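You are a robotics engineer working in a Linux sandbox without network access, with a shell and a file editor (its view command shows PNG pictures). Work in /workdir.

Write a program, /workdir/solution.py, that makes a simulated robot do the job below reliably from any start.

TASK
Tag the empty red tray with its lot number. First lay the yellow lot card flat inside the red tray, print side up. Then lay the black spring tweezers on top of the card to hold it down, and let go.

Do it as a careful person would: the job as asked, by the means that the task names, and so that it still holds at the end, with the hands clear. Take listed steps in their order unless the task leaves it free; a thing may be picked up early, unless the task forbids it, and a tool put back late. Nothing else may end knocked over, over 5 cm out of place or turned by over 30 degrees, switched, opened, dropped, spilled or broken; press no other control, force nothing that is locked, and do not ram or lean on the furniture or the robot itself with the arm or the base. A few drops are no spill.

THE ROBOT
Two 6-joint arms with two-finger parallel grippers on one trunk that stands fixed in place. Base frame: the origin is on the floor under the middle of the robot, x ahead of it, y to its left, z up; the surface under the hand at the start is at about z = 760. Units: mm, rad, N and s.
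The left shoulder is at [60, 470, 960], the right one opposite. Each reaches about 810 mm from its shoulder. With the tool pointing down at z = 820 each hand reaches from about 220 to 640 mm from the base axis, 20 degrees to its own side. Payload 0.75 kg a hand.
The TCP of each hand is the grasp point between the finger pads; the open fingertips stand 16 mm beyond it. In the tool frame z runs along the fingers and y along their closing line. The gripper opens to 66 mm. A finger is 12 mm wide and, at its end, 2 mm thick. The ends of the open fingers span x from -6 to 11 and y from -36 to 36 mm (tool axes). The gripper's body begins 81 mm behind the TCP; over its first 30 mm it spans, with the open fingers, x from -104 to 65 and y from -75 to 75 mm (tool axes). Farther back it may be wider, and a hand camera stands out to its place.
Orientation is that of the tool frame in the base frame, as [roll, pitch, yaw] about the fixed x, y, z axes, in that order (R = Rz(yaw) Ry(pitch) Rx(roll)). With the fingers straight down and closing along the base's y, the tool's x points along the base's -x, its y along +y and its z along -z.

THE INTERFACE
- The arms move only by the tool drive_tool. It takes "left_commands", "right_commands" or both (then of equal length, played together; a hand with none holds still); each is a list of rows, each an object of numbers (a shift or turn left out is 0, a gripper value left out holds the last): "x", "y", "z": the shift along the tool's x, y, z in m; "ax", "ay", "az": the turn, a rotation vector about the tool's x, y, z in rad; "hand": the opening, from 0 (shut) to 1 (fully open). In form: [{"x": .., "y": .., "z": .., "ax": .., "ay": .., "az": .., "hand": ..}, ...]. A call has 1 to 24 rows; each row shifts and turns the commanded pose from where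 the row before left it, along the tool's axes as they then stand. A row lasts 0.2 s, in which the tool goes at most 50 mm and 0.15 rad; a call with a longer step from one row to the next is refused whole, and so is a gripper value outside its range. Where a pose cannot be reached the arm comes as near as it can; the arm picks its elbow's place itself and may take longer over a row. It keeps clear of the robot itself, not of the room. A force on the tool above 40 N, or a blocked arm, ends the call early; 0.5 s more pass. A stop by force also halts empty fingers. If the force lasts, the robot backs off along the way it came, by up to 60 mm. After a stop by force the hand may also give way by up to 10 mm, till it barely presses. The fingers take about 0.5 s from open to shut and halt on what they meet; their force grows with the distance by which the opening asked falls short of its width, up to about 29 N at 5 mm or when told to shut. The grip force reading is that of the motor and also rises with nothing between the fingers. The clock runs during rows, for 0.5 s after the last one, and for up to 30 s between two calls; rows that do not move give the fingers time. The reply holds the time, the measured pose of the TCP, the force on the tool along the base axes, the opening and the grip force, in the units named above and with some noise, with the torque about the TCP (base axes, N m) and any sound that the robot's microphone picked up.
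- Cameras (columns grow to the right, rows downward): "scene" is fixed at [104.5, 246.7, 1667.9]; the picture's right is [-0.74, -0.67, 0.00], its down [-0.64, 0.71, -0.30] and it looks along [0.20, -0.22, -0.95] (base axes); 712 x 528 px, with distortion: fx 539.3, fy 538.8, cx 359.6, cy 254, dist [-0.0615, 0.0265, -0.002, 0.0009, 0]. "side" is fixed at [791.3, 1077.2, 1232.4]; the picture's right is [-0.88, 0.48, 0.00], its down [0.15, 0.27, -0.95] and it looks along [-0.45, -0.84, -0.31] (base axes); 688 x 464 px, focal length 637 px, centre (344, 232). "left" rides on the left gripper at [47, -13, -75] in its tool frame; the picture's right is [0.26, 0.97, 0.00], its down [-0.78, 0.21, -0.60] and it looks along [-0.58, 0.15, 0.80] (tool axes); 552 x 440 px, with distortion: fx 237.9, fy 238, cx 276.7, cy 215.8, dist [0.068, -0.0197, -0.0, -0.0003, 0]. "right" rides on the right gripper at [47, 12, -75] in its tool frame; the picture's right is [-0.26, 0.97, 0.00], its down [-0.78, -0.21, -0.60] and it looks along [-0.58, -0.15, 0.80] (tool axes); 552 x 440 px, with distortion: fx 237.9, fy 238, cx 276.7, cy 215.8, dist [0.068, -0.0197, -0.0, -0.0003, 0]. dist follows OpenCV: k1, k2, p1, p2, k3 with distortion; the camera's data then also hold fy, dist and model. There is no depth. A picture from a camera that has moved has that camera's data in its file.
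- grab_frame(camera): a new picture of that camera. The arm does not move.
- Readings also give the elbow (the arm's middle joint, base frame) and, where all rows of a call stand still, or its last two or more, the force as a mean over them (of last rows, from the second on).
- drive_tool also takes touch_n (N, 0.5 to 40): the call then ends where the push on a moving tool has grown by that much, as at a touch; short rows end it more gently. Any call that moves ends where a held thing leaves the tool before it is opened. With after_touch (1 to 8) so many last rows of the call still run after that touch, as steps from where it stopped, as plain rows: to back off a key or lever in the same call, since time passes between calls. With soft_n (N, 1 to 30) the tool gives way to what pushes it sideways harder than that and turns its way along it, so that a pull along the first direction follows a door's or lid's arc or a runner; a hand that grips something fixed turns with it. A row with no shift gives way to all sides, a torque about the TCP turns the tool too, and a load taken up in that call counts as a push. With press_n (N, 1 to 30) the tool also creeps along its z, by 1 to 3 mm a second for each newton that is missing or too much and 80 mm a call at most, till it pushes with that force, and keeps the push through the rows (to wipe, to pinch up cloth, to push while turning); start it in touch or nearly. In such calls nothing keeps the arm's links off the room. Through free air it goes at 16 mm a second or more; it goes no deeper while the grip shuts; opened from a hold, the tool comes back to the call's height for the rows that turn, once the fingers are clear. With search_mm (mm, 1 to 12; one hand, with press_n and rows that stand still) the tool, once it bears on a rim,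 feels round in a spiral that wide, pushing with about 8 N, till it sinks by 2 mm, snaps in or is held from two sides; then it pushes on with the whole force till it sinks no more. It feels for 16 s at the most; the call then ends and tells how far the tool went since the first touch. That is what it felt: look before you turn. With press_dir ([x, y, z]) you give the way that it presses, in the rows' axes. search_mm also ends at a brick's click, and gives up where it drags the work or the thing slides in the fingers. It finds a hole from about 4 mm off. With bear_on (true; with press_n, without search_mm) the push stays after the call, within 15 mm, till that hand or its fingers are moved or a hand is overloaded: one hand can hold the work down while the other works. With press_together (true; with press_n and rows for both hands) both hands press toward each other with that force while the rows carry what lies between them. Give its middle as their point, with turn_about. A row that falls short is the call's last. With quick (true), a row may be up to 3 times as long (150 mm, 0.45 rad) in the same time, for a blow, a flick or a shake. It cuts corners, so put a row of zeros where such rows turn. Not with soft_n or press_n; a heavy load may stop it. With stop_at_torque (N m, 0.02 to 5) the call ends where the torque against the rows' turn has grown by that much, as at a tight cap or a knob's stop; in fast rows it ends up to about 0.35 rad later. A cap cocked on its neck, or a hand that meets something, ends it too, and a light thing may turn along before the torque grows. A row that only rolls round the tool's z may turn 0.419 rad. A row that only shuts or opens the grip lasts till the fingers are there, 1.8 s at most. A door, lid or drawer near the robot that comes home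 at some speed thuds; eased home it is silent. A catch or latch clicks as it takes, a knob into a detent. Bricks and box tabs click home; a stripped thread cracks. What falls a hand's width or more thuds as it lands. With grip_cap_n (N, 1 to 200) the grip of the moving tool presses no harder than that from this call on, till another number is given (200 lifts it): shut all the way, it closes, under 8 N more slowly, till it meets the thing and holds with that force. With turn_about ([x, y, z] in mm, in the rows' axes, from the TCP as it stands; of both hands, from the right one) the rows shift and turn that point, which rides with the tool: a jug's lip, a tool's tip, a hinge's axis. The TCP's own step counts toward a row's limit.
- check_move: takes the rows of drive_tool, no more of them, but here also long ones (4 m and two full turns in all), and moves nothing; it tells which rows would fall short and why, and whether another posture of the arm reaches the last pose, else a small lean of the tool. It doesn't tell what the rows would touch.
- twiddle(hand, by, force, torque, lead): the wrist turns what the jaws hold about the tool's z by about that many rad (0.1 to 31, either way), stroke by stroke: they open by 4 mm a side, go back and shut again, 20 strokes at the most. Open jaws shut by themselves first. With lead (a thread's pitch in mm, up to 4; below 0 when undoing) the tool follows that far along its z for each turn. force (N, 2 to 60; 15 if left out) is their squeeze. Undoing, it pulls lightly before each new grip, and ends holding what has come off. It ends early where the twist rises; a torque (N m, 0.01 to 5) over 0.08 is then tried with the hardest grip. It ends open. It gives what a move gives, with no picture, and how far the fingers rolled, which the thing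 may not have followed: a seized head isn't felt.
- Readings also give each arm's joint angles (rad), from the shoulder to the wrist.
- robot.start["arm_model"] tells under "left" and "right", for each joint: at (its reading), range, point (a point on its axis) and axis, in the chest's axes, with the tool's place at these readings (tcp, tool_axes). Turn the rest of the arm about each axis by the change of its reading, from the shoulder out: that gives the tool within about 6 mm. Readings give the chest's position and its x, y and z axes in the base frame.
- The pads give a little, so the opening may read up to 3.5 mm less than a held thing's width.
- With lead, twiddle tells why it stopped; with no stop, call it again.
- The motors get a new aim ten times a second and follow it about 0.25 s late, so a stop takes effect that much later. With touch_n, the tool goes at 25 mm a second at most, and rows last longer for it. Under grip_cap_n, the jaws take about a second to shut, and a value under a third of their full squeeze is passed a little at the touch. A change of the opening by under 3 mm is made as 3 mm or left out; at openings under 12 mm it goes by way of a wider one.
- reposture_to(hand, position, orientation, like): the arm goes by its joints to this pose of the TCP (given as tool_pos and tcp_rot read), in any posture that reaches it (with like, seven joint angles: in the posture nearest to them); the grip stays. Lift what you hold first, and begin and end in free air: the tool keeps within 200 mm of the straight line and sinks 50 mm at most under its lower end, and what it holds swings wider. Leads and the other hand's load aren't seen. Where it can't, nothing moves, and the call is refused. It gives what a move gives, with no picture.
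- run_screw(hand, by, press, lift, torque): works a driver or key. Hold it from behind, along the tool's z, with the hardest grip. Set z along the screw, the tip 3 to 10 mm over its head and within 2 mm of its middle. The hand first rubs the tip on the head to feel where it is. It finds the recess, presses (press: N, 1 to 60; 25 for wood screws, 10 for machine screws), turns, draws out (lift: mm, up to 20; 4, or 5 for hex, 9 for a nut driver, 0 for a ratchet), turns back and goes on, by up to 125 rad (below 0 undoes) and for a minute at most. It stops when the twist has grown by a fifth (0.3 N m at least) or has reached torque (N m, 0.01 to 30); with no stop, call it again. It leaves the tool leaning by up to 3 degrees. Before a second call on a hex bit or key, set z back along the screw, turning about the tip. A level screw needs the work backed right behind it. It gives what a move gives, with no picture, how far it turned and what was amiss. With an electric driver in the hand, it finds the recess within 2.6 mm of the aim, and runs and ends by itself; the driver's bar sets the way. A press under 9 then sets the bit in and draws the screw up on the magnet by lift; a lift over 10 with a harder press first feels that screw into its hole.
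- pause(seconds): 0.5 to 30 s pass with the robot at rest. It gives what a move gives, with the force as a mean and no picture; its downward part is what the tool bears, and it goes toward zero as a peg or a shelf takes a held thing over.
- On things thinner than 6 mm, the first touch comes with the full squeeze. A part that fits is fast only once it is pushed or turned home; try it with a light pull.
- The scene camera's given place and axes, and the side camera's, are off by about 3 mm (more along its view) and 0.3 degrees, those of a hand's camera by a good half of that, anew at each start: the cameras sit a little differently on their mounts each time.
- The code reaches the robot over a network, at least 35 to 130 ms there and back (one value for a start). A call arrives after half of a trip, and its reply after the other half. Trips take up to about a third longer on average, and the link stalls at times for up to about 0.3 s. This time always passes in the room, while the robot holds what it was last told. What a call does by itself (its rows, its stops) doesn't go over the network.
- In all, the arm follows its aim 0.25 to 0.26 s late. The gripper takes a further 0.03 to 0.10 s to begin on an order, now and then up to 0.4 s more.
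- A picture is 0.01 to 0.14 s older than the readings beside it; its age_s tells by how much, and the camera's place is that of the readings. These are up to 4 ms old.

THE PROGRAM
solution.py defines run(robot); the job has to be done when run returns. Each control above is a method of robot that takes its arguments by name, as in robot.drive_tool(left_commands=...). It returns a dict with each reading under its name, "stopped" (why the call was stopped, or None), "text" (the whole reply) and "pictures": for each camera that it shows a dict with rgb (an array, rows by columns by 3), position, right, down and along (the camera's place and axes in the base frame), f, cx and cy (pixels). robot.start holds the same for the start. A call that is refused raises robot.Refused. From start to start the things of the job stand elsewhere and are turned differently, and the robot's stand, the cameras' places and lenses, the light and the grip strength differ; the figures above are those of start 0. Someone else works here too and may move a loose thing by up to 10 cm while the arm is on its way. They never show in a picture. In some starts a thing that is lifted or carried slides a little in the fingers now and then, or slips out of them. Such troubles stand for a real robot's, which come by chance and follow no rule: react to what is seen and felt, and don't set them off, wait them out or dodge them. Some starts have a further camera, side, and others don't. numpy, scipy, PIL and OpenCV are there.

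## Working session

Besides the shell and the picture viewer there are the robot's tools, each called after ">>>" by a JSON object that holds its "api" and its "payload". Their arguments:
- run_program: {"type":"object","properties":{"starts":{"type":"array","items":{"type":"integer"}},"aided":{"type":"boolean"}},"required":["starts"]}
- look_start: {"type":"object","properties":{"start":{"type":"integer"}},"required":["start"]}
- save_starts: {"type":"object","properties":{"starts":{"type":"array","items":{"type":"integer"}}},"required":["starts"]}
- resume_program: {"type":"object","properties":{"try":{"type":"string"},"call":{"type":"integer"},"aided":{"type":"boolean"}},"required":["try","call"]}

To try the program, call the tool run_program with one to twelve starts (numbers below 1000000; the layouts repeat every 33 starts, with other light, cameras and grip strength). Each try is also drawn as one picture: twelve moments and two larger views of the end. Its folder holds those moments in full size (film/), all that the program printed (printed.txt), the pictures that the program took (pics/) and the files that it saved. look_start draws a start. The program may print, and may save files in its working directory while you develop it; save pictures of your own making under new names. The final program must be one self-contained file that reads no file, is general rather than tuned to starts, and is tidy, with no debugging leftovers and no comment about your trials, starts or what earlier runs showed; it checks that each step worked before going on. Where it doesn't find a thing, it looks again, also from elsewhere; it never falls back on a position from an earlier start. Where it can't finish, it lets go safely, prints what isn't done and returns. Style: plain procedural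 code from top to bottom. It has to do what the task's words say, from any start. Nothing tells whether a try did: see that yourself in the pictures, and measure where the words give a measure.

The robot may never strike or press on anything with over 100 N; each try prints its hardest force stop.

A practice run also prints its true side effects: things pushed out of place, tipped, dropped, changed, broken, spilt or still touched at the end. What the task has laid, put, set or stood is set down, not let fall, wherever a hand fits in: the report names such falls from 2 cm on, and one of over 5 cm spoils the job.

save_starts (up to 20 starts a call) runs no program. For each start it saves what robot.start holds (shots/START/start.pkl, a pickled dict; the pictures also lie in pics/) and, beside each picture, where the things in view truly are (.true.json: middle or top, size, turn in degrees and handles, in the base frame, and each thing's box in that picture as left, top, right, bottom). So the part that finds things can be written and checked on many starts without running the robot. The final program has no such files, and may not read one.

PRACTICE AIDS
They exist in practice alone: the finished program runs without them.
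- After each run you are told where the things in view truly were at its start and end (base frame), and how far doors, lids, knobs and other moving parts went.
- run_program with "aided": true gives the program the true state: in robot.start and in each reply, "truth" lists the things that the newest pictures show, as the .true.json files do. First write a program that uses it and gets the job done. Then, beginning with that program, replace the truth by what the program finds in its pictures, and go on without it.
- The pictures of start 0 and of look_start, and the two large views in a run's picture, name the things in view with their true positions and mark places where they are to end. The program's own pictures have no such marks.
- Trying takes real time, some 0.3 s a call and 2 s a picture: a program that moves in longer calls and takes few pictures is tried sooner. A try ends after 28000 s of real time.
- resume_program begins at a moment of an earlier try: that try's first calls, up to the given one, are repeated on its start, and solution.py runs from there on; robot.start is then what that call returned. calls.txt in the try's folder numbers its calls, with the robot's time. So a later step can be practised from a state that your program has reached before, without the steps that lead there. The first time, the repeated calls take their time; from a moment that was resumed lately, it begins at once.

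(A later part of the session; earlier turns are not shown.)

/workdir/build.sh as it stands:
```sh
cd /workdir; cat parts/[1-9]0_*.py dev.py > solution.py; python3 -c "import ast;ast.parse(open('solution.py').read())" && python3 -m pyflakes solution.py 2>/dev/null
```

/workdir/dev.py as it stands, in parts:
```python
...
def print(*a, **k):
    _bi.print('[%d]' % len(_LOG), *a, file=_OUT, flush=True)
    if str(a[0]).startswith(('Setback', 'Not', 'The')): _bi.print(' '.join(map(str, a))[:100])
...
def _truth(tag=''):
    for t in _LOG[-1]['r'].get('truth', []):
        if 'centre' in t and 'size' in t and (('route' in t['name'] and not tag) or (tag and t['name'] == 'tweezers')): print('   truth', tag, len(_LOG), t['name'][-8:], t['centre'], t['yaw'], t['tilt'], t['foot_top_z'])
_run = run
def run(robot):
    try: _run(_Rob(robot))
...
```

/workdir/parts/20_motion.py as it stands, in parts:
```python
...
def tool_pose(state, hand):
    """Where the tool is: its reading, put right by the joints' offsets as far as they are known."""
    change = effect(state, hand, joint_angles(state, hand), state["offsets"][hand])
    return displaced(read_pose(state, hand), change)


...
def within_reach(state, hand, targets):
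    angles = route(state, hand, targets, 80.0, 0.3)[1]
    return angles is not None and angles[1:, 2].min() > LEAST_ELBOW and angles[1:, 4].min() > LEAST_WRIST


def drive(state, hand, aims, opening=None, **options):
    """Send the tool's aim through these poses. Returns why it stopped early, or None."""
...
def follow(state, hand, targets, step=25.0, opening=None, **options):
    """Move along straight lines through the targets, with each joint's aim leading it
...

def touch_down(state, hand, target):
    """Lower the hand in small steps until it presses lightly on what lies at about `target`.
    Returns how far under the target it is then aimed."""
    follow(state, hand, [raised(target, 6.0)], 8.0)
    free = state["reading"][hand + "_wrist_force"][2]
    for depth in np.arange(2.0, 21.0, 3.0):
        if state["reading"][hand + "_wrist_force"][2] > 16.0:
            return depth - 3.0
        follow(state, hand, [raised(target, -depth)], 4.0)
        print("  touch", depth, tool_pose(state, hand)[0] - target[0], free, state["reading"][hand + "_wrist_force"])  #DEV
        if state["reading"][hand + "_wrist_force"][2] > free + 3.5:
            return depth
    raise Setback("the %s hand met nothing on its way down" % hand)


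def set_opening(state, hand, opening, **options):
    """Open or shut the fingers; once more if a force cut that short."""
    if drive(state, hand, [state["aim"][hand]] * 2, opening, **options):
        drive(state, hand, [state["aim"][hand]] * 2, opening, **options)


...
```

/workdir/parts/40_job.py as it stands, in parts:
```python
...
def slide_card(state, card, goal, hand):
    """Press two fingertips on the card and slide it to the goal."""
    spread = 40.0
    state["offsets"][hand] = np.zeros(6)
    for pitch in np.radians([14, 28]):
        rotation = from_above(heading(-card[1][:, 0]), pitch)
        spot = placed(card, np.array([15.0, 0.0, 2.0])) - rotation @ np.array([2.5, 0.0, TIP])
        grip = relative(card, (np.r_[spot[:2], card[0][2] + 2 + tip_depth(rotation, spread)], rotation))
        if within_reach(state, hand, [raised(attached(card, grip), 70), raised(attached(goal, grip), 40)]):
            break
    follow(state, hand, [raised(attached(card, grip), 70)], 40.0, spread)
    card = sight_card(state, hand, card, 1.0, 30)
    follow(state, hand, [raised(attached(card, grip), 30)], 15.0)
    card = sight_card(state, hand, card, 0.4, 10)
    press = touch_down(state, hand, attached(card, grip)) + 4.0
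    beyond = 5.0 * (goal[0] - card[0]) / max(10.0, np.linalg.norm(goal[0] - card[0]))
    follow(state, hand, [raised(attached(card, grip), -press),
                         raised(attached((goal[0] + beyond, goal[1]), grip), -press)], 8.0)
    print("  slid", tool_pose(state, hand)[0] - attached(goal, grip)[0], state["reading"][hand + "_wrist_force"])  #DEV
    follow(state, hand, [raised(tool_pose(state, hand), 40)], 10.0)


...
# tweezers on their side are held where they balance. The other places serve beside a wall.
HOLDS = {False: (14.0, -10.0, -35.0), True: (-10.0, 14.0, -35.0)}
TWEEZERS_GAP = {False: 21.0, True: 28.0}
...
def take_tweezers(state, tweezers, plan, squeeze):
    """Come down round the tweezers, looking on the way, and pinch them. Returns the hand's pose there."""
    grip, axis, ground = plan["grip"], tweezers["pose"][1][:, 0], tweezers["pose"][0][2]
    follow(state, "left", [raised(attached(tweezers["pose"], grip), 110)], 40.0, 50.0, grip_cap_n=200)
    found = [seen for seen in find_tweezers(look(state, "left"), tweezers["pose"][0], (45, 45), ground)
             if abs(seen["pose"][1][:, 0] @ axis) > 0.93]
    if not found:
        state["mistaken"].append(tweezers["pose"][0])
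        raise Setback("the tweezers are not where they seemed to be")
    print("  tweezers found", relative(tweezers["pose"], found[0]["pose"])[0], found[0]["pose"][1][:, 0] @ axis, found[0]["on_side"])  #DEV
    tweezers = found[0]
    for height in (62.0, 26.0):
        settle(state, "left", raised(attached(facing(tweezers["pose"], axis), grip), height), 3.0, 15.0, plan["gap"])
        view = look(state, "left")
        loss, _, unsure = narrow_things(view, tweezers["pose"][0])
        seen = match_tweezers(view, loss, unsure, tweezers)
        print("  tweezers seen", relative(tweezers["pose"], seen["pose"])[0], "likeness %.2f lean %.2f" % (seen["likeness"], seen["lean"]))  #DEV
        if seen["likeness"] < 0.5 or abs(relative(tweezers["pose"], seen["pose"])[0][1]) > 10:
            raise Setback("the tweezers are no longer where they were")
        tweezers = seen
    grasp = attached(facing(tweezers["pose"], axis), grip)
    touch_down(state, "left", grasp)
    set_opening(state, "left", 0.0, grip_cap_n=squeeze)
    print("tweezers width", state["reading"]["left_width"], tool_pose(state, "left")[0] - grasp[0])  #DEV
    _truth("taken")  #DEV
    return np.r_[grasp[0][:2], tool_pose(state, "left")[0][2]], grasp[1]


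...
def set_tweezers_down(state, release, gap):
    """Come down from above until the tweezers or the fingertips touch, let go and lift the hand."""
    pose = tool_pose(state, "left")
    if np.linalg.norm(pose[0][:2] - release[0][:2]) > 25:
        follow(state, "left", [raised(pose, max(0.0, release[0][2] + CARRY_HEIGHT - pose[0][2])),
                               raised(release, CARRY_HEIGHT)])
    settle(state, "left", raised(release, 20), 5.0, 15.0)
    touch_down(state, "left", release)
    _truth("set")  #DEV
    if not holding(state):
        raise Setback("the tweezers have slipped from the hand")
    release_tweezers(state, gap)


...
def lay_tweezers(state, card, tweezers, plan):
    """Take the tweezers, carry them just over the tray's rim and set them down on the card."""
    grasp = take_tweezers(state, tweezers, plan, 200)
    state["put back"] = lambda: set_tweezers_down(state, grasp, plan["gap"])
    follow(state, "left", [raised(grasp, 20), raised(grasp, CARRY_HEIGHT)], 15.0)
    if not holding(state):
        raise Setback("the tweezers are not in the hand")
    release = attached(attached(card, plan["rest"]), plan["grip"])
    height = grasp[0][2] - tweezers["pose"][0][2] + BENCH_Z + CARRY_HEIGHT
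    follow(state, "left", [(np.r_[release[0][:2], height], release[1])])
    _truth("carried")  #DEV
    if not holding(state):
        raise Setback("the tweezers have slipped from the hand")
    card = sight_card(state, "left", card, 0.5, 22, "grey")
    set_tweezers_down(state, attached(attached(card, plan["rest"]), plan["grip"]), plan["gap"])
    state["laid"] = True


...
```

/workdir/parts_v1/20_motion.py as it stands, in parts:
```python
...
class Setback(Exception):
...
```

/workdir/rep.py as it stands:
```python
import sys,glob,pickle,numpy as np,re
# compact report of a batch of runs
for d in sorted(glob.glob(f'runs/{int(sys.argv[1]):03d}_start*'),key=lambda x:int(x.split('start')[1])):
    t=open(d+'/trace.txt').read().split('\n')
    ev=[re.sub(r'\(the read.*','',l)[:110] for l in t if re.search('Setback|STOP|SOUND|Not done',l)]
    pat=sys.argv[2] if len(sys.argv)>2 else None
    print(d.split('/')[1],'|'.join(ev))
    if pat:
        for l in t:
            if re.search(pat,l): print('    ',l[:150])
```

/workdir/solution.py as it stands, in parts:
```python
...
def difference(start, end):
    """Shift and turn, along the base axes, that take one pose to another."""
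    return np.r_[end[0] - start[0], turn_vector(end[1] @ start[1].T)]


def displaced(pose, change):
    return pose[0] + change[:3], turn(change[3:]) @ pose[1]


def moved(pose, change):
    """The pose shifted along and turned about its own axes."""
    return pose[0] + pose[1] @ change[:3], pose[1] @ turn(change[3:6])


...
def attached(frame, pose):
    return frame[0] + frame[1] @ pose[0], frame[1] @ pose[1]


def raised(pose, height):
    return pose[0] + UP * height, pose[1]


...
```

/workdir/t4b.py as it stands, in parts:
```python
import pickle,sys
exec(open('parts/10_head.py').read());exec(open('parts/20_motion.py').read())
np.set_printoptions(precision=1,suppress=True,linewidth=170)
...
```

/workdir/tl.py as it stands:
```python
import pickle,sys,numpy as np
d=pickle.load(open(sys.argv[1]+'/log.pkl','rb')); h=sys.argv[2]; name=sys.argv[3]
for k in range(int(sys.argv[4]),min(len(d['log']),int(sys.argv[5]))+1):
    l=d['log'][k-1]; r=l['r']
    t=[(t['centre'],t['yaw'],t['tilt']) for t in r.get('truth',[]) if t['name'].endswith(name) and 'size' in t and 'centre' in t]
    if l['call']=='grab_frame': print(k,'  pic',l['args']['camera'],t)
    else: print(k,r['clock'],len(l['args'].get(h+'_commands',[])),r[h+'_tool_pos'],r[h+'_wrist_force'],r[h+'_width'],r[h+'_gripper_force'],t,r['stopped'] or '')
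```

```bash
cd /workdir; python3 rep.py 16 'plan|tweezers (found|seen|width)|truth (taken|set|carried)|empty' | cut -c1-125 | sed 's/  */ /g'
```

```text
016_start34 
 [4] empty grip 25.8 0.0
 [27] plan 0.4 clear 30.2 hold 14 [180. 0. 0. 0.] None False lean 0.00
 [29] tweezers found [-2.98 2.55 0. ] 0.9999956780776057 False
 [31] tweezers seen [-0.36 -0.32 0. ] likeness 0.97 lean 0.00
 [33] tweezers seen [-0.55 -0.2 0. ] likeness 0.98 lean 0.00
 [36] tweezers width 8.2 [-1.01 -1.12 -0.87]
 [36] truth taken 36 tweezers [469.0, 349.0, 762.0] 123.0 2 [760.0, 763.0]
 [38] truth carried 38 tweezers [354.0, 128.0, 816.0] 77.0 1 [813.0, 818.0]
 [43] truth set 43 tweezers [354.0, 126.0, 768.0] 77.0 1 [767.0, 769.0]
016_start35 
 [4] empty grip 23.1 0.0
 [27] plan 2.5 clear 5.2 hold 14 [ 0. 0. -10. 0.] [ 0. 30. 0. 0. 0. 0.] False lean 0.00
 [29] tweezers found [-8.83 -1.34 0. ] 0.9999556251889072 False
 [32] tweezers seen [-0.12 1.61 0. ] likeness 0.98 lean -0.00
 [35] tweezers seen [0.49 1.07 0. ] likeness 0.97 lean -0.01
 [38] tweezers width 9.3 [-1.91 2.38 -3.17]
 [38] truth taken 38 tweezers [351.0, 192.0, 762.0] -1.0 9 [760.0, 764.0]
 [43] plan 0.4 clear 14.3 hold 14 [0. 0. 0. 0.] None False lean 0.00
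 [45] tweezers found [-6.67 -2.52 0. ] 0.9997820652121617 False
 [47] tweezers seen [-0.84 1.83 0. ] likeness 0.98 lean -0.00
 [49] tweezers seen [-1.54 0.79 0. ] likeness 0.98 lean -0.00
 [53] tweezers width 8.9 [ 0.5 -4.51 -2.83]
 [53] truth taken 53 tweezers [351.0, 212.0, 762.0] -2.0 0 [760.0, 763.0]
 [55] truth carried 55 tweezers [405.0, 47.0, 818.0] 90.0 7 [809.0, 827.0]
 [62] truth set 62 tweezers [401.0, 44.0, 769.0] 89.0 1 [766.0, 771.0]
016_start44 [8] Setback: the card has been moved
 [4] empty grip 16.9 0.0
 [43] plan 2.4 clear 5.2 hold 14 [ 0. 0. -10. 180.] [ 0. 30. 0. 0. 0. 0.] False lean -0.00
 [45] tweezers found [-4.94 -1.82 0. ] 0.9998403649375762 False
 [47] tweezers seen [-1.34 -0.61 0. ] likeness 0.96 lean -0.00
 [49] tweezers seen [ 0.79 -0.18 0. ] likeness 0.98 lean -0.00
 [53] tweezers width 4.3 [ 1.2 0.64 -1.59]
 [53] truth taken 53 tweezers [364.0, 267.0, 762.0] -1.0 11 [760.0, 765.0]
 [58] plan 0.2 clear 13.8 hold 14 [ 0. 0. 0. 180.] None False lean 0.00
 [60] tweezers found [-2.39 -1.93 0. ] 0.9999655738566958 False
 [62] tweezers seen [-1.34 -1.02 0. ] likeness 0.97 lean -0.00
 [64] tweezers seen [ 1.55 -0.3 0. ] likeness 0.97 lean 0.00
 [67] tweezers width 8.4 [0.8 3.48 0.14]
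 [67] truth taken 67 tweezers [363.0, 294.0, 762.0] -2.0 2 [760.0, 764.0]
 [69] truth carried 69 tweezers [365.0, 110.0, 816.0] -83.0 2 [814.0, 818.0]
 [73] truth set 73 tweezers [364.0, 110.0, 768.0] -82.0 2 [766.0, 770.0]
016_start45 
 [4] empty grip 25.7 0.0
 [28] plan 2.8 clear 11.3 hold 14 [180. 0. 10. 0.] [ 0. 20. 0. 0. 0. 0.] False lean -0.00
 [30] tweezers found [3.85 7.2 0. ] 0.9999986342195502 False
 [33] tweezers seen [-5.06 -0.93 0. ] likeness 0.94 lean 0.05
 [35] tweezers seen [-0.98 -0.42 0. ] likeness 0.92 lean 0.01
 [38] tweezers width 18.7 [-3.73 -0.89 1.17]
 [38] truth taken 38 tweezers [494.0, 338.0, 761.0] 82.0 1 [760.0, 763.0]
 [43] plan 0.7 clear 18.6 hold 14 [180. 0. 0. 0.] None False lean -0.00
 [45] tweezers found [-1.34 6.89 0. ] 0.9999999196603735 False
 [47] tweezers seen [-0.46 -0.89 0. ] likeness 0.98 lean 0.00
 [49] tweezers seen [-0.89 -0.84 0. ] likeness 0.97 lean 0.00
 [52] tweezers width 8.6 [-2.06 -0.84 2.45]
 [52] truth taken 52 tweezers [471.0, 339.0, 762.0] 83.0 3 [760.0, 764.0]
 [54] truth carried 54 tweezers [392.0, 119.0, 816.0] 101.0 2 [814.0, 817.0]
 [58] truth set 58 tweezers [393.0, 119.0, 768.0] 101.0 2 [767.0, 770.0]
016_start48 
 [4] empty grip 21.1 0.0
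 [30] plan 4.3 clear 73.1 hold 14 [180. 27. 0. 20.05] None False lean -0.00
 [32] tweezers found [-5.33 3.35 0. ] 0.999973730300472 False
 [35] tweezers seen [ 1.79 -0.63 0. ] likeness 0.98 lean -0.01
 [37] tweezers seen [ 1.76 -0.13 0. ] likeness 0.98 lean -0.03
 [40] tweezers width 8.3 [-0.13 -3.24 0.79]
 [40] truth taken 40 tweezers [531.0, 208.0, 762.0] 94.0 1 [760.0, 764.0]
 [42] truth carried 42 tweezers [509.0, -17.0, 816.0] 110.0 1 [814.0, 819.0]
 [46] truth set 46 tweezers [503.0, -14.0, 768.0] 110.0 1 [766.0, 770.0]
016_start64 
 [4] empty grip 25.5 0.0
 [28] plan 5.8 clear 6.6 hold 14 [ 0. 0. -26. 180.] [ 0. 40. 0. 0. 0. 0.] False lean 0.00
 [30] tweezers found [ 1.23 -0.13 0. ] 0.9999024118721793 False
 [32] tweezers seen [-8.98 0.37 0. ] likeness 0.98 lean 0.00
 [35] tweezers seen [ 1.7 -0.18 0. ] likeness 0.98 lean 0.02
 [38] tweezers width 9.0 [ 0.52 -1.19 -1.48]
 [38] truth taken 38 tweezers [392.0, 237.0, 762.0] -1.0 16 [760.0, 765.0]
 [43] plan 0.3 clear 13.0 hold 14 [ 0. 0. 0. 180.] None False lean -0.00
 [45] tweezers found [-3.94 2.05 0. ] 0.9999133902556392 False
 [47] tweezers seen [-0.88 -0.12 0. ] likeness 0.97 lean -0.00
 [49] tweezers seen [ 0.7 -0.23 0. ] likeness 0.97 lean 0.00
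 [52] tweezers width 8.8 [0.7 1.67 0.09]
 [52] truth taken 52 tweezers [392.0, 275.0, 762.0] 0.0 3 [760.0, 765.0]
 [54] truth carried 54 tweezers [354.0, 53.0, 817.0] -72.0 2 [814.0, 819.0]
 [58] truth set 58 tweezers [355.0, 54.0, 769.0] -72.0 1 [766.0, 771.0]
```

```bash
cd /workdir; python3 tl.py runs/016_start44 left tweezers 48 55;  python3 tl.py runs/016_start35 left tweezers 50 63; python3 tl.py runs/016_start64 left tweezers 29 39; python3 tl.py runs/016_start45 left tweezers 35 41
```

```text
48 84.6 5 [404.2, 265.0, 803.2] [4.2, -2.5, 5.8] 21.3 0.1 [([394.0, 268.0, 761.0], 1.0, 0)] 
49   pic left [([394.0, 268.0, 761.0], 1.0, 0)]
50 86.6 5 [404.4, 263.7, 783.0] [4.4, -3.6, 5.9] 21.3 0.0 [([394.0, 268.0, 761.0], 1.0, 0)] 
51 88.2 5 [405.5, 264.0, 776.5] [-16.2, 7.8, 7.9] 21.6 0.3 [([394.0, 268.0, 761.0], 1.0, 0)] 
52 89.6 4 [405.6, 264.0, 776.4] [6.1, -1.2, 18.0] 21.6 0.7 [([394.0, 268.0, 761.0], 1.0, 0)] 
53 91.8 2 [405.9, 265.6, 774.8] [-0.9, 2.1, 11.9] 4.3 21.8 [([364.0, 267.0, 762.0], -1.0, 11)] 
54 94.2 9 [404.8, 292.9, 779.5] [13.9, -6.5, -7.5] 4.9 9.5 [([363.0, 294.0, 767.0], -1.0, 11)] 
55 95.4 2 [404.9, 293.3, 779.6] [7.8, -4.6, -7.7] 23.8 0.0 [([363.0, 294.0, 761.0], -2.0, 0)] 
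50 83.9 5 [355.2, 219.5, 783.8] [3.4, -1.5, 5.6] 21.2 0.0 [([351.0, 218.0, 761.0], -1.0, 0)] 
51 85.3 4 [360.2, 216.1, 778.4] [-3.2, 2.4, 4.2] 21.2 0.1 [([351.0, 217.0, 761.0], -1.0, 0)] 
52 86.7 4 [359.0, 216.4, 776.8] [6.7, -7.2, 11.5] 21.2 0.1 [([351.0, 217.0, 761.0], -1.0, 0)] 
53 87.9 2 [359.1, 216.7, 776.8] [5.6, -5.6, 14.4] 8.9 28.8 [([351.0, 212.0, 762.0], -2.0, 0)] 
54 89.9 7 [358.6, 219.2, 834.3] [0.0, 1.4, -8.9] 8.8 28.8 [([354.0, 215.0, 820.0], -1.0, 3)] 
55 94.1 18 [405.4, 55.5, 832.1] [-14.2, 17.2, 0.1] 8.8 28.6 [([405.0, 47.0, 818.0], 90.0, 7)] 
56   pic left [([405.0, 47.0, 818.0], 90.0, 7)]
57 95.7 4 [398.8, 51.7, 803.1] [3.8, -4.2, 4.7] 8.8 29.2 [([398.0, 43.0, 789.0], 89.0, 7)] 
58 96.8 2 [399.6, 53.6, 802.3] [14.5, -17.0, -4.8] 8.8 29.4 [([399.0, 45.0, 788.0], 89.0, 7)] 
59 97.8 2 [401.5, 52.3, 804.6] [-1.3, 1.0, -8.2] 8.8 29.0 [([401.0, 44.0, 790.0], 89.0, 6)] 
60 99.2 4 [401.5, 52.7, 791.4] [2.6, -1.6, 4.4] 8.8 29.2 [([401.0, 44.0, 777.0], 89.0, 7)] 
61 100.6 4 [401.8, 52.3, 783.6] [-0.8, 2.1, 5.5] 8.8 29.0 [([401.0, 44.0, 769.0], 89.0, 2)] 
62 101.8 3 [401.9, 52.1, 783.3] [-7.6, 9.4, 8.2] 8.8 29.3 [([401.0, 44.0, 769.0], 89.0, 1)] 
63 103.0 2 [403.2, 52.3, 783.2] [-4.4, 5.4, 7.2] 23.8 0.1 [([401.0, 44.0, 768.0], 89.0, 0)] 
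29 52.8 13 [403.8, 241.0, 890.3] [-13.7, 6.7, 2.8] 50.0 0.1 [([392.0, 239.0, 761.0], 0.0, 0)] 
30   pic left [([392.0, 239.0, 761.0], 0.0, 0)]
31 55.4 6 [405.2, 240.1, 841.2] [4.5, -1.8, 6.5] 21.1 0.1 [([392.0, 239.0, 761.0], 0.0, 0)] 
32   pic left [([392.0, 239.0, 761.0], 0.0, 0)]
33 57.3 5 [395.9, 239.8, 805.5] [5.1, 0.4, 5.6] 21.1 0.0 [([392.0, 239.0, 761.0], 0.0, 0)] 
34 58.4 2 [396.1, 240.4, 804.7] [2.5, -1.9, 5.7] 21.1 0.0 [([392.0, 239.0, 761.0], 0.0, 0)] 
35   pic left [([392.0, 239.0, 761.0], 0.0, 0)]
36 60.4 5 [399.4, 239.3, 786.0] [-9.7, 6.3, 5.7] 21.1 0.1 [([392.0, 239.0, 761.0], 0.0, 0)] 
37 62.0 5 [399.6, 239.7, 779.5] [6.1, -0.8, 10.1] 20.2 0.0 [([392.0, 238.0, 761.0], 0.0, 0)] 
38 63.7 2 [399.1, 241.2, 777.8] [3.5, -1.5, 7.7] 9.0 8.4 [([392.0, 237.0, 762.0], -1.0, 16)] 
39 66.4 10 [397.8, 279.9, 779.9] [14.0, -6.7, -9.8] 8.8 8.3 [([390.0, 276.0, 763.0], -1.0, 16)] 
35   pic left [([495.0, 338.0, 761.0], 81.0, 0)]
36 60.6 5 [489.2, 345.1, 778.2] [-2.7, 1.0, 4.1] 20.5 0.1 [([495.0, 338.0, 761.0], 81.0, 0)] 
37 62.0 4 [490.1, 345.1, 777.9] [-5.1, -0.3, 20.6] 21.6 4.0 [([495.0, 338.0, 761.0], 81.0, 0)] 
38 67.9 2 [489.1, 345.3, 777.2] [-5.9, 1.5, 22.9] 18.7 5.0 [([494.0, 338.0, 761.0], 82.0, 1)] 
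39 69.9 7 [472.2, 347.8, 779.6] [15.6, -4.2, -0.2] 8.6 18.2 [([474.0, 340.0, 762.0], 82.0, 9)] 
40 71.5 2 [472.3, 347.9, 779.7] [4.1, -0.6, -0.4] 23.7 0.0 [([474.0, 340.0, 761.0], 82.0, 0)] 
41 73.8 8 [473.3, 343.9, 861.3] [-2.1, 0.4, -9.1] 23.7 0.0 [([474.0, 340.0, 761.0], 82.0, 0)] 
```

```bash
cd /workdir; python3 - <<'E'
p='parts/20_motion.py'; s=open(p).read()
a=s.index('def touch_down'); b=s.index('def set_opening')
s=s[:a]+'''def upward_force(state, hand):
    return state["reading"][hand + "_wrist_force"][2]


def touch_down(state, hand, target):
    """Lower the hand in small steps until it presses lightly on what lies at about `target`.
    Returns how far under the target it is then aimed, and the force that it read in free air."""
    follow(state, hand, [raised(target, 6.0)], 8.0)
    free = min(upward_force(state, hand), 9.0)
    for depth in np.arange(2.0, 21.0, 3.0):
        if upward_force(state, hand) > 16.0:
            return depth - 3.0, free
        follow(state, hand, [raised(target, -depth)], 4.0)
        print("  touch", depth, tool_pose(state, hand)[0] - target[0], free, state["reading"][hand + "_wrist_force"])  #DEV
        if upward_force(state, hand) > free + 3.5:
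            return depth, free
    raise Setback("the %s hand met nothing on its way down" % hand)


def rest_on(state, hand, target):
    """Touch down, then ease off until the fingertips barely press and can slide freely."""
    _, free = touch_down(state, hand, target)
    for _ in range(4):
        if upward_force(state, hand) > free + 2.0:
            drive(state, hand, [raised(state["aim"][hand], 2.5)] * 2)
            print("  ease", tool_pose(state, hand)[0] - target[0], state["reading"][hand + "_wrist_force"])  #DEV


'''+s[b:]
open(p,'w').write(s)
p='parts/40_job.py'; s=open(p).read()
s=s.replace("press = touch_down(state, hand, attached(card, grip)) + 4.0","press = touch_down(state, hand, attached(card, grip))[0] + 4.0")
s=s.replace('    touch_down(state, "left", grasp)','    rest_on(state, "left", grasp)').replace('    touch_down(state, "left", release)','    rest_on(state, "left", release)')
s=s.replace("False: (14.0, -10.0, -35.0)","False: (9.0, -10.0, -35.0)")
s=s.replace('''    follow(state, "left", [(np.r_[release[0][:2], height], release[1])])
''','''    _drop(state, (np.r_[release[0][:2], height], release[1]))  #DEV
    follow(state, "left", [(np.r_[release[0][:2], height], release[1])])
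''')
open(p,'w').write(s)
s=open('dev.py').read()
s=s.replace("_run = run\n",'''_DROPS = [0]
def _drop(state, end):
    if _DROPS[0] <= 0: return
    _DROPS[0] -= 1
    rng = np.random.default_rng()
    a = tool_pose(state, "left")
    if np.linalg.norm(a[0] - end[0]) < 90: end = (end[0] + np.r_[rng.uniform(-40, 40), 170, 0], end[1])
    p = displaced(a, difference(a, end) * rng.uniform(0.15, 1.0))
    p = raised(moved(p, np.r_[0, 0, 0, rng.choice([0, 0.6, -0.6, 0.8]), rng.uniform(-0.15, 0.15), 0]), 10)
    if not within_reach(state, "left", [p]): p = (p[0], a[1])
    follow(state, "left", [p]); set_opening(state, "left", 30.0); set_opening(state, "left", 30.0)
    _truth("dropped")
    state["put back"] = None; state["drags"] = 0
    raise Setback("test drop")
_run = run
''')
open('dev.py','w').write(s)
E
sh build.sh; sed -i 's/^_DROPS = \[0\]/_DROPS = [3]/' solution.py
```

```text
(no output)
```

>>> {"api": "run_program", "payload": {"starts": [46,50,51,39], "aided": true}}

```text
start 46: the program ran to its end; ended at 182 s after 106 calls; force stops 0; side effects: none; picture: runs/017_start46/film.png
truly, at the start (base frame, mm): lot 041 route card middle [420.0, -33.0, 827.0], turned -90.0 degrees; red reject tray top [400.0, 160.0, 764.0], turned -90.0 degrees; tweezers middle [417.0, 323.0, 761.0], turned -44.0 degrees; box of nitrile gloves middle [420.0, -93.0, 793.0], turned -90.0 degrees; bench lamp switch middle [543.0, 20.0, 1090.0], turned to 12.0 degrees (shut -12.0, open 12.0); tweezer leg middle [414.0, 326.0, 770.0], turned to 10.6 degrees (shut 11.0, open 0.0); red reject tray middle [400.0, 160.0, 780.0], turned -90.0 degrees; tare key middle [528.0, 210.0, 786.0], slid to -0.0 (shut 0.0, open 2.0); bench scale middle [650.0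, 290.0, 786.0], turned -90.0 degrees; circuit board panel middle [540.0, -335.0, 769.0], turned 180.0 degrees; pass stamp middle [720.0, 120.0, 795.0], turned -90.0 degrees; reject stamp middle [720.0, 40.0, 795.0], turned -90.0 degrees
truly, at the end (base frame, mm): lot 041 route card middle [406.0, 130.0, 765.0], turned -90.0 degrees; red reject tray top [403.0, 160.0, 764.0], turned -90.0 degrees; tweezers middle [413.0, 132.0, 771.0], turned -84.0 degrees; plastic separator sheet middle [429.0, -501.0, 800.0], turned -90.0 degrees; plastic separator sheet middle [448.0, -506.0, 779.0], turned -90.0 degrees; cardboard cover sheet middle [466.0, -471.0, 803.0], turned -90.0 degrees; rear panel of the work mat middle [476.0, -885.0, 773.0], turned 77.0 degrees
truly, parts that move: bench lamp switch turns from -12 (shut) to 12 (open) degrees: 12 at the start, 12 to 12 on the way, 12 at the end; tweezer leg turns from 11 (shut) to 0 (open) degrees: 10.6 at the start, -0 to 10.7 on the way, 10.7 at the end; tare key slides from 0 (shut) to 2 (open) mm: -0 at the start, -0 to -0 on the way, -0 at the end
Setback: test drop
Setback: test drop
Setback: test drop
The card lies in the tray and the tweezers lie on it.

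start 50: the program ran to its end; ended at 464 s after 176 calls; force stops 0; side effects: reject tray was pushed out of place; picture: runs/017_start50/film.png
truly, at the start (base frame, mm): lot 041 route card middle [420.0, -83.0, 827.0], turned -90.0 degrees; red reject tray top [368.0, 157.0, 764.0], turned 6.0 degrees; tweezers middle [442.0, 360.0, 761.0], turned 25.0 degrees; bench lamp switch middle [542.0, -30.0, 1090.0], turned to 12.0 degrees (shut -12.0, open 12.0); tweezer leg middle [439.0, 358.0, 770.0], turned to 10.6 degrees (shut 11.0, open 0.0); box of nitrile gloves middle [420.0, -143.0, 793.0], turned -90.0 degrees; tare key middle [528.0, 160.0, 786.0], slid to -0.0 (shut 0.0, open 2.0); bench scale middle [650.0, 240.0, 786.0], turned -90.0 degrees; red reject tray middle [368.0, 157.0, 780.0], turned 6.0 degrees; pass stamp middle [720.0, 70.0, 795.0], turned -90.0 degrees; reject stamp middle [720.0, -10.0, 795.0], turned -90.0 degrees
truly, at the end (base frame, mm): lot 041 route card middle [397.0, 38.0, 765.0], turned -72.0 degrees; red reject tray top [387.0, 55.0, 764.0], turned 17.0 degrees; tweezers middle [389.0, 167.0, 761.0], turned 17.0 degrees; plastic separator sheet middle [430.0, -551.0, 800.0], turned -90.0 degrees; cardboard cover sheet middle [469.0, -532.0, 803.0], turned -90.0 degrees
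truly, parts that move: bench lamp switch turns from -12 (shut) to 12 (open) degrees: 12 at the start, 12 to 12 on the way, 12 at the end; tweezer leg turns from 11 (shut) to 0 (open) degrees: 10.6 at the start, 10.6 to 10.7 on the way, 10.6 at the end; tare key slides from 0 (shut) to 2 (open) mm: -0 at the start, -0 to -0 on the way, -0 at the end
Setback: the tweezers are no longer where they were
Setback: test drop
Setback: the hand cannot get at the tweezers
Setback: the hand cannot get at the tweezers
Setback: the hand cannot get at the tweezers
Setback: the hand cannot get at the tweezers
Setback: the hand cannot get at the tweezers
Setback: the hand cannot get at the tweezers
Setback: the hand cannot get at the tweezers
Setback: the hand cannot get at the tweezers
Setback: the hand cannot get at the tweezers
Setback: the hand cannot get at the tweezers
Setback: the hand cannot get at the tweezers
Not done: the tweezers have not been laid on the card.

start 51: the program ran to its end; ended at 179 s after 105 calls; force stops 0; side effects: none; picture: runs/017_start51/film.png
truly, at the start (base frame, mm): lot 041 route card middle [420.0, -83.0, 827.0], turned -90.0 degrees; red reject tray top [373.0, 135.0, 764.0], turned 78.0 degrees; tweezers middle [434.0, 343.0, 761.0], turned -55.0 degrees; bench lamp switch middle [542.0, -30.0, 1090.0], turned to 12.0 degrees (shut -12.0, open 12.0); box of nitrile gloves middle [420.0, -143.0, 793.0], turned -90.0 degrees; red reject tray middle [373.0, 135.0, 780.0], turned 78.0 degrees; tweezer leg middle [432.0, 346.0, 770.0], turned to 10.6 degrees (shut 11.0, open 0.0); tare key middle [528.0, 160.0, 786.0], slid to -0.0 (shut 0.0, open 2.0); bench scale middle [650.0, 240.0, 786.0], turned -90.0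 degrees; circuit board panel middle [540.0, -385.0, 769.0], turned 180.0 degrees
truly, at the end (base frame, mm): lot 041 route card middle [370.0, 114.0, 765.0], turned -105.0 degrees; red reject tray top [373.0, 135.0, 764.0], turned 78.0 degrees; tweezers middle [374.0, 108.0, 777.0], turned -100.0 degrees; plastic separator sheet middle [429.0, -551.0, 800.0], turned -90.0 degrees; cardboard cover sheet middle [466.0, -521.0, 803.0], turned -90.0 degrees; plastic separator sheet middle [448.0, -556.0, 779.0], turned -90.0 degrees; circuit board panel middle [540.0, -385.0, 769.0], turned 180.0 degrees
truly, parts that move: bench lamp switch turns from -12 (shut) to 12 (open) degrees: 12 at the start, 12 to 12 on the way, 12 at the end; tweezer leg turns from 11 (shut) to 0 (open) degrees: 10.6 at the start, -0 to 10.7 on the way, 10.4 at the end; tare key slides from 0 (shut) to 2 (open) mm: -0 at the start, -0 to -0 on the way, -0 at the end
Setback: test drop
Setback: test drop
Setback: test drop
The card lies in the tray and the tweezers lie on it.

start 39: the program ran to its end; ended at 320 s after 171 calls; force stops 0; side effects: none; picture: runs/017_start39/film.png
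truly, at the start (base frame, mm): lot 041 route card middle [420.0, -83.0, 827.0], turned -90.0 degrees; red reject tray top [375.0, 120.0, 764.0], turned -99.0 degrees; tweezers middle [363.0, 319.0, 761.0], turned 64.0 degrees; bench lamp switch middle [542.0, -30.0, 1090.0], turned to 12.0 degrees (shut -12.0, open 12.0); tweezer leg middle [361.0, 316.0, 770.0], turned to 10.6 degrees (shut 11.0, open 0.0); box of nitrile gloves middle [420.0, -143.0, 793.0], turned -90.0 degrees; tare key middle [528.0, 160.0, 786.0], slid to -0.0 (shut 0.0, open 2.0); red reject tray middle [375.0, 120.0, 780.0], turned -99.0 degrees; bench scale middle [650.0, 240.0, 786.0], turned -90.0 degrees; pass stamp middle [720.0, 70.0, 795.0], turned -90.0 degrees; circuit board panel middle [365.0, -385.0, 769.0], turned 179.0 degrees; reject stamp middle [720.0, -10.0, 795.0], turned -90.0 degrees; circuit board panel middle [540.0, -385.0, 769.0], turned 180.0 degrees
truly, at the end (base frame, mm): lot 041 route card middle [384.0, 84.0, 765.0], turned -95.0 degrees; red reject tray top [375.0, 120.0, 764.0], turned -99.0 degrees; tweezers middle [380.0, 86.0, 777.0], turned 88.0 degrees; plastic separator sheet middle [429.0, -551.0, 800.0], turned -90.0 degrees; cardboard cover sheet middle [466.0, -521.0, 803.0], turned -90.0 degrees; plastic separator sheet middle [448.0, -556.0, 779.0], turned -90.0 degrees; circuit board panel middle [365.0, -385.0, 769.0], turned 179.0 degrees; circuit board panel middle [540.0, -385.0, 769.0], turned 180.0 degrees
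truly, parts that move: bench lamp switch turns from -12 (shut) to 12 (open) degrees: 12 at the start, 12 to 12 on the way, 12 at the end; tweezer leg turns from 11 (shut) to 0 (open) degrees: 10.6 at the start, -0 to 10.7 on the way, 10.4 at the end; tare key slides from 0 (shut) to 2 (open) mm: -0 at the start, -0 to -0 on the way, -0 at the end
Setback: test drop
Setback: the tweezers are not in the hand
Setback: the tweezers are not in the hand
Setback: test drop
Setback: the left arm was stopped: stopped in row 7 (left hand): the held thing left the tool; the c
Setback: test drop
The card lies in the tray and the tweezers lie on it.
```

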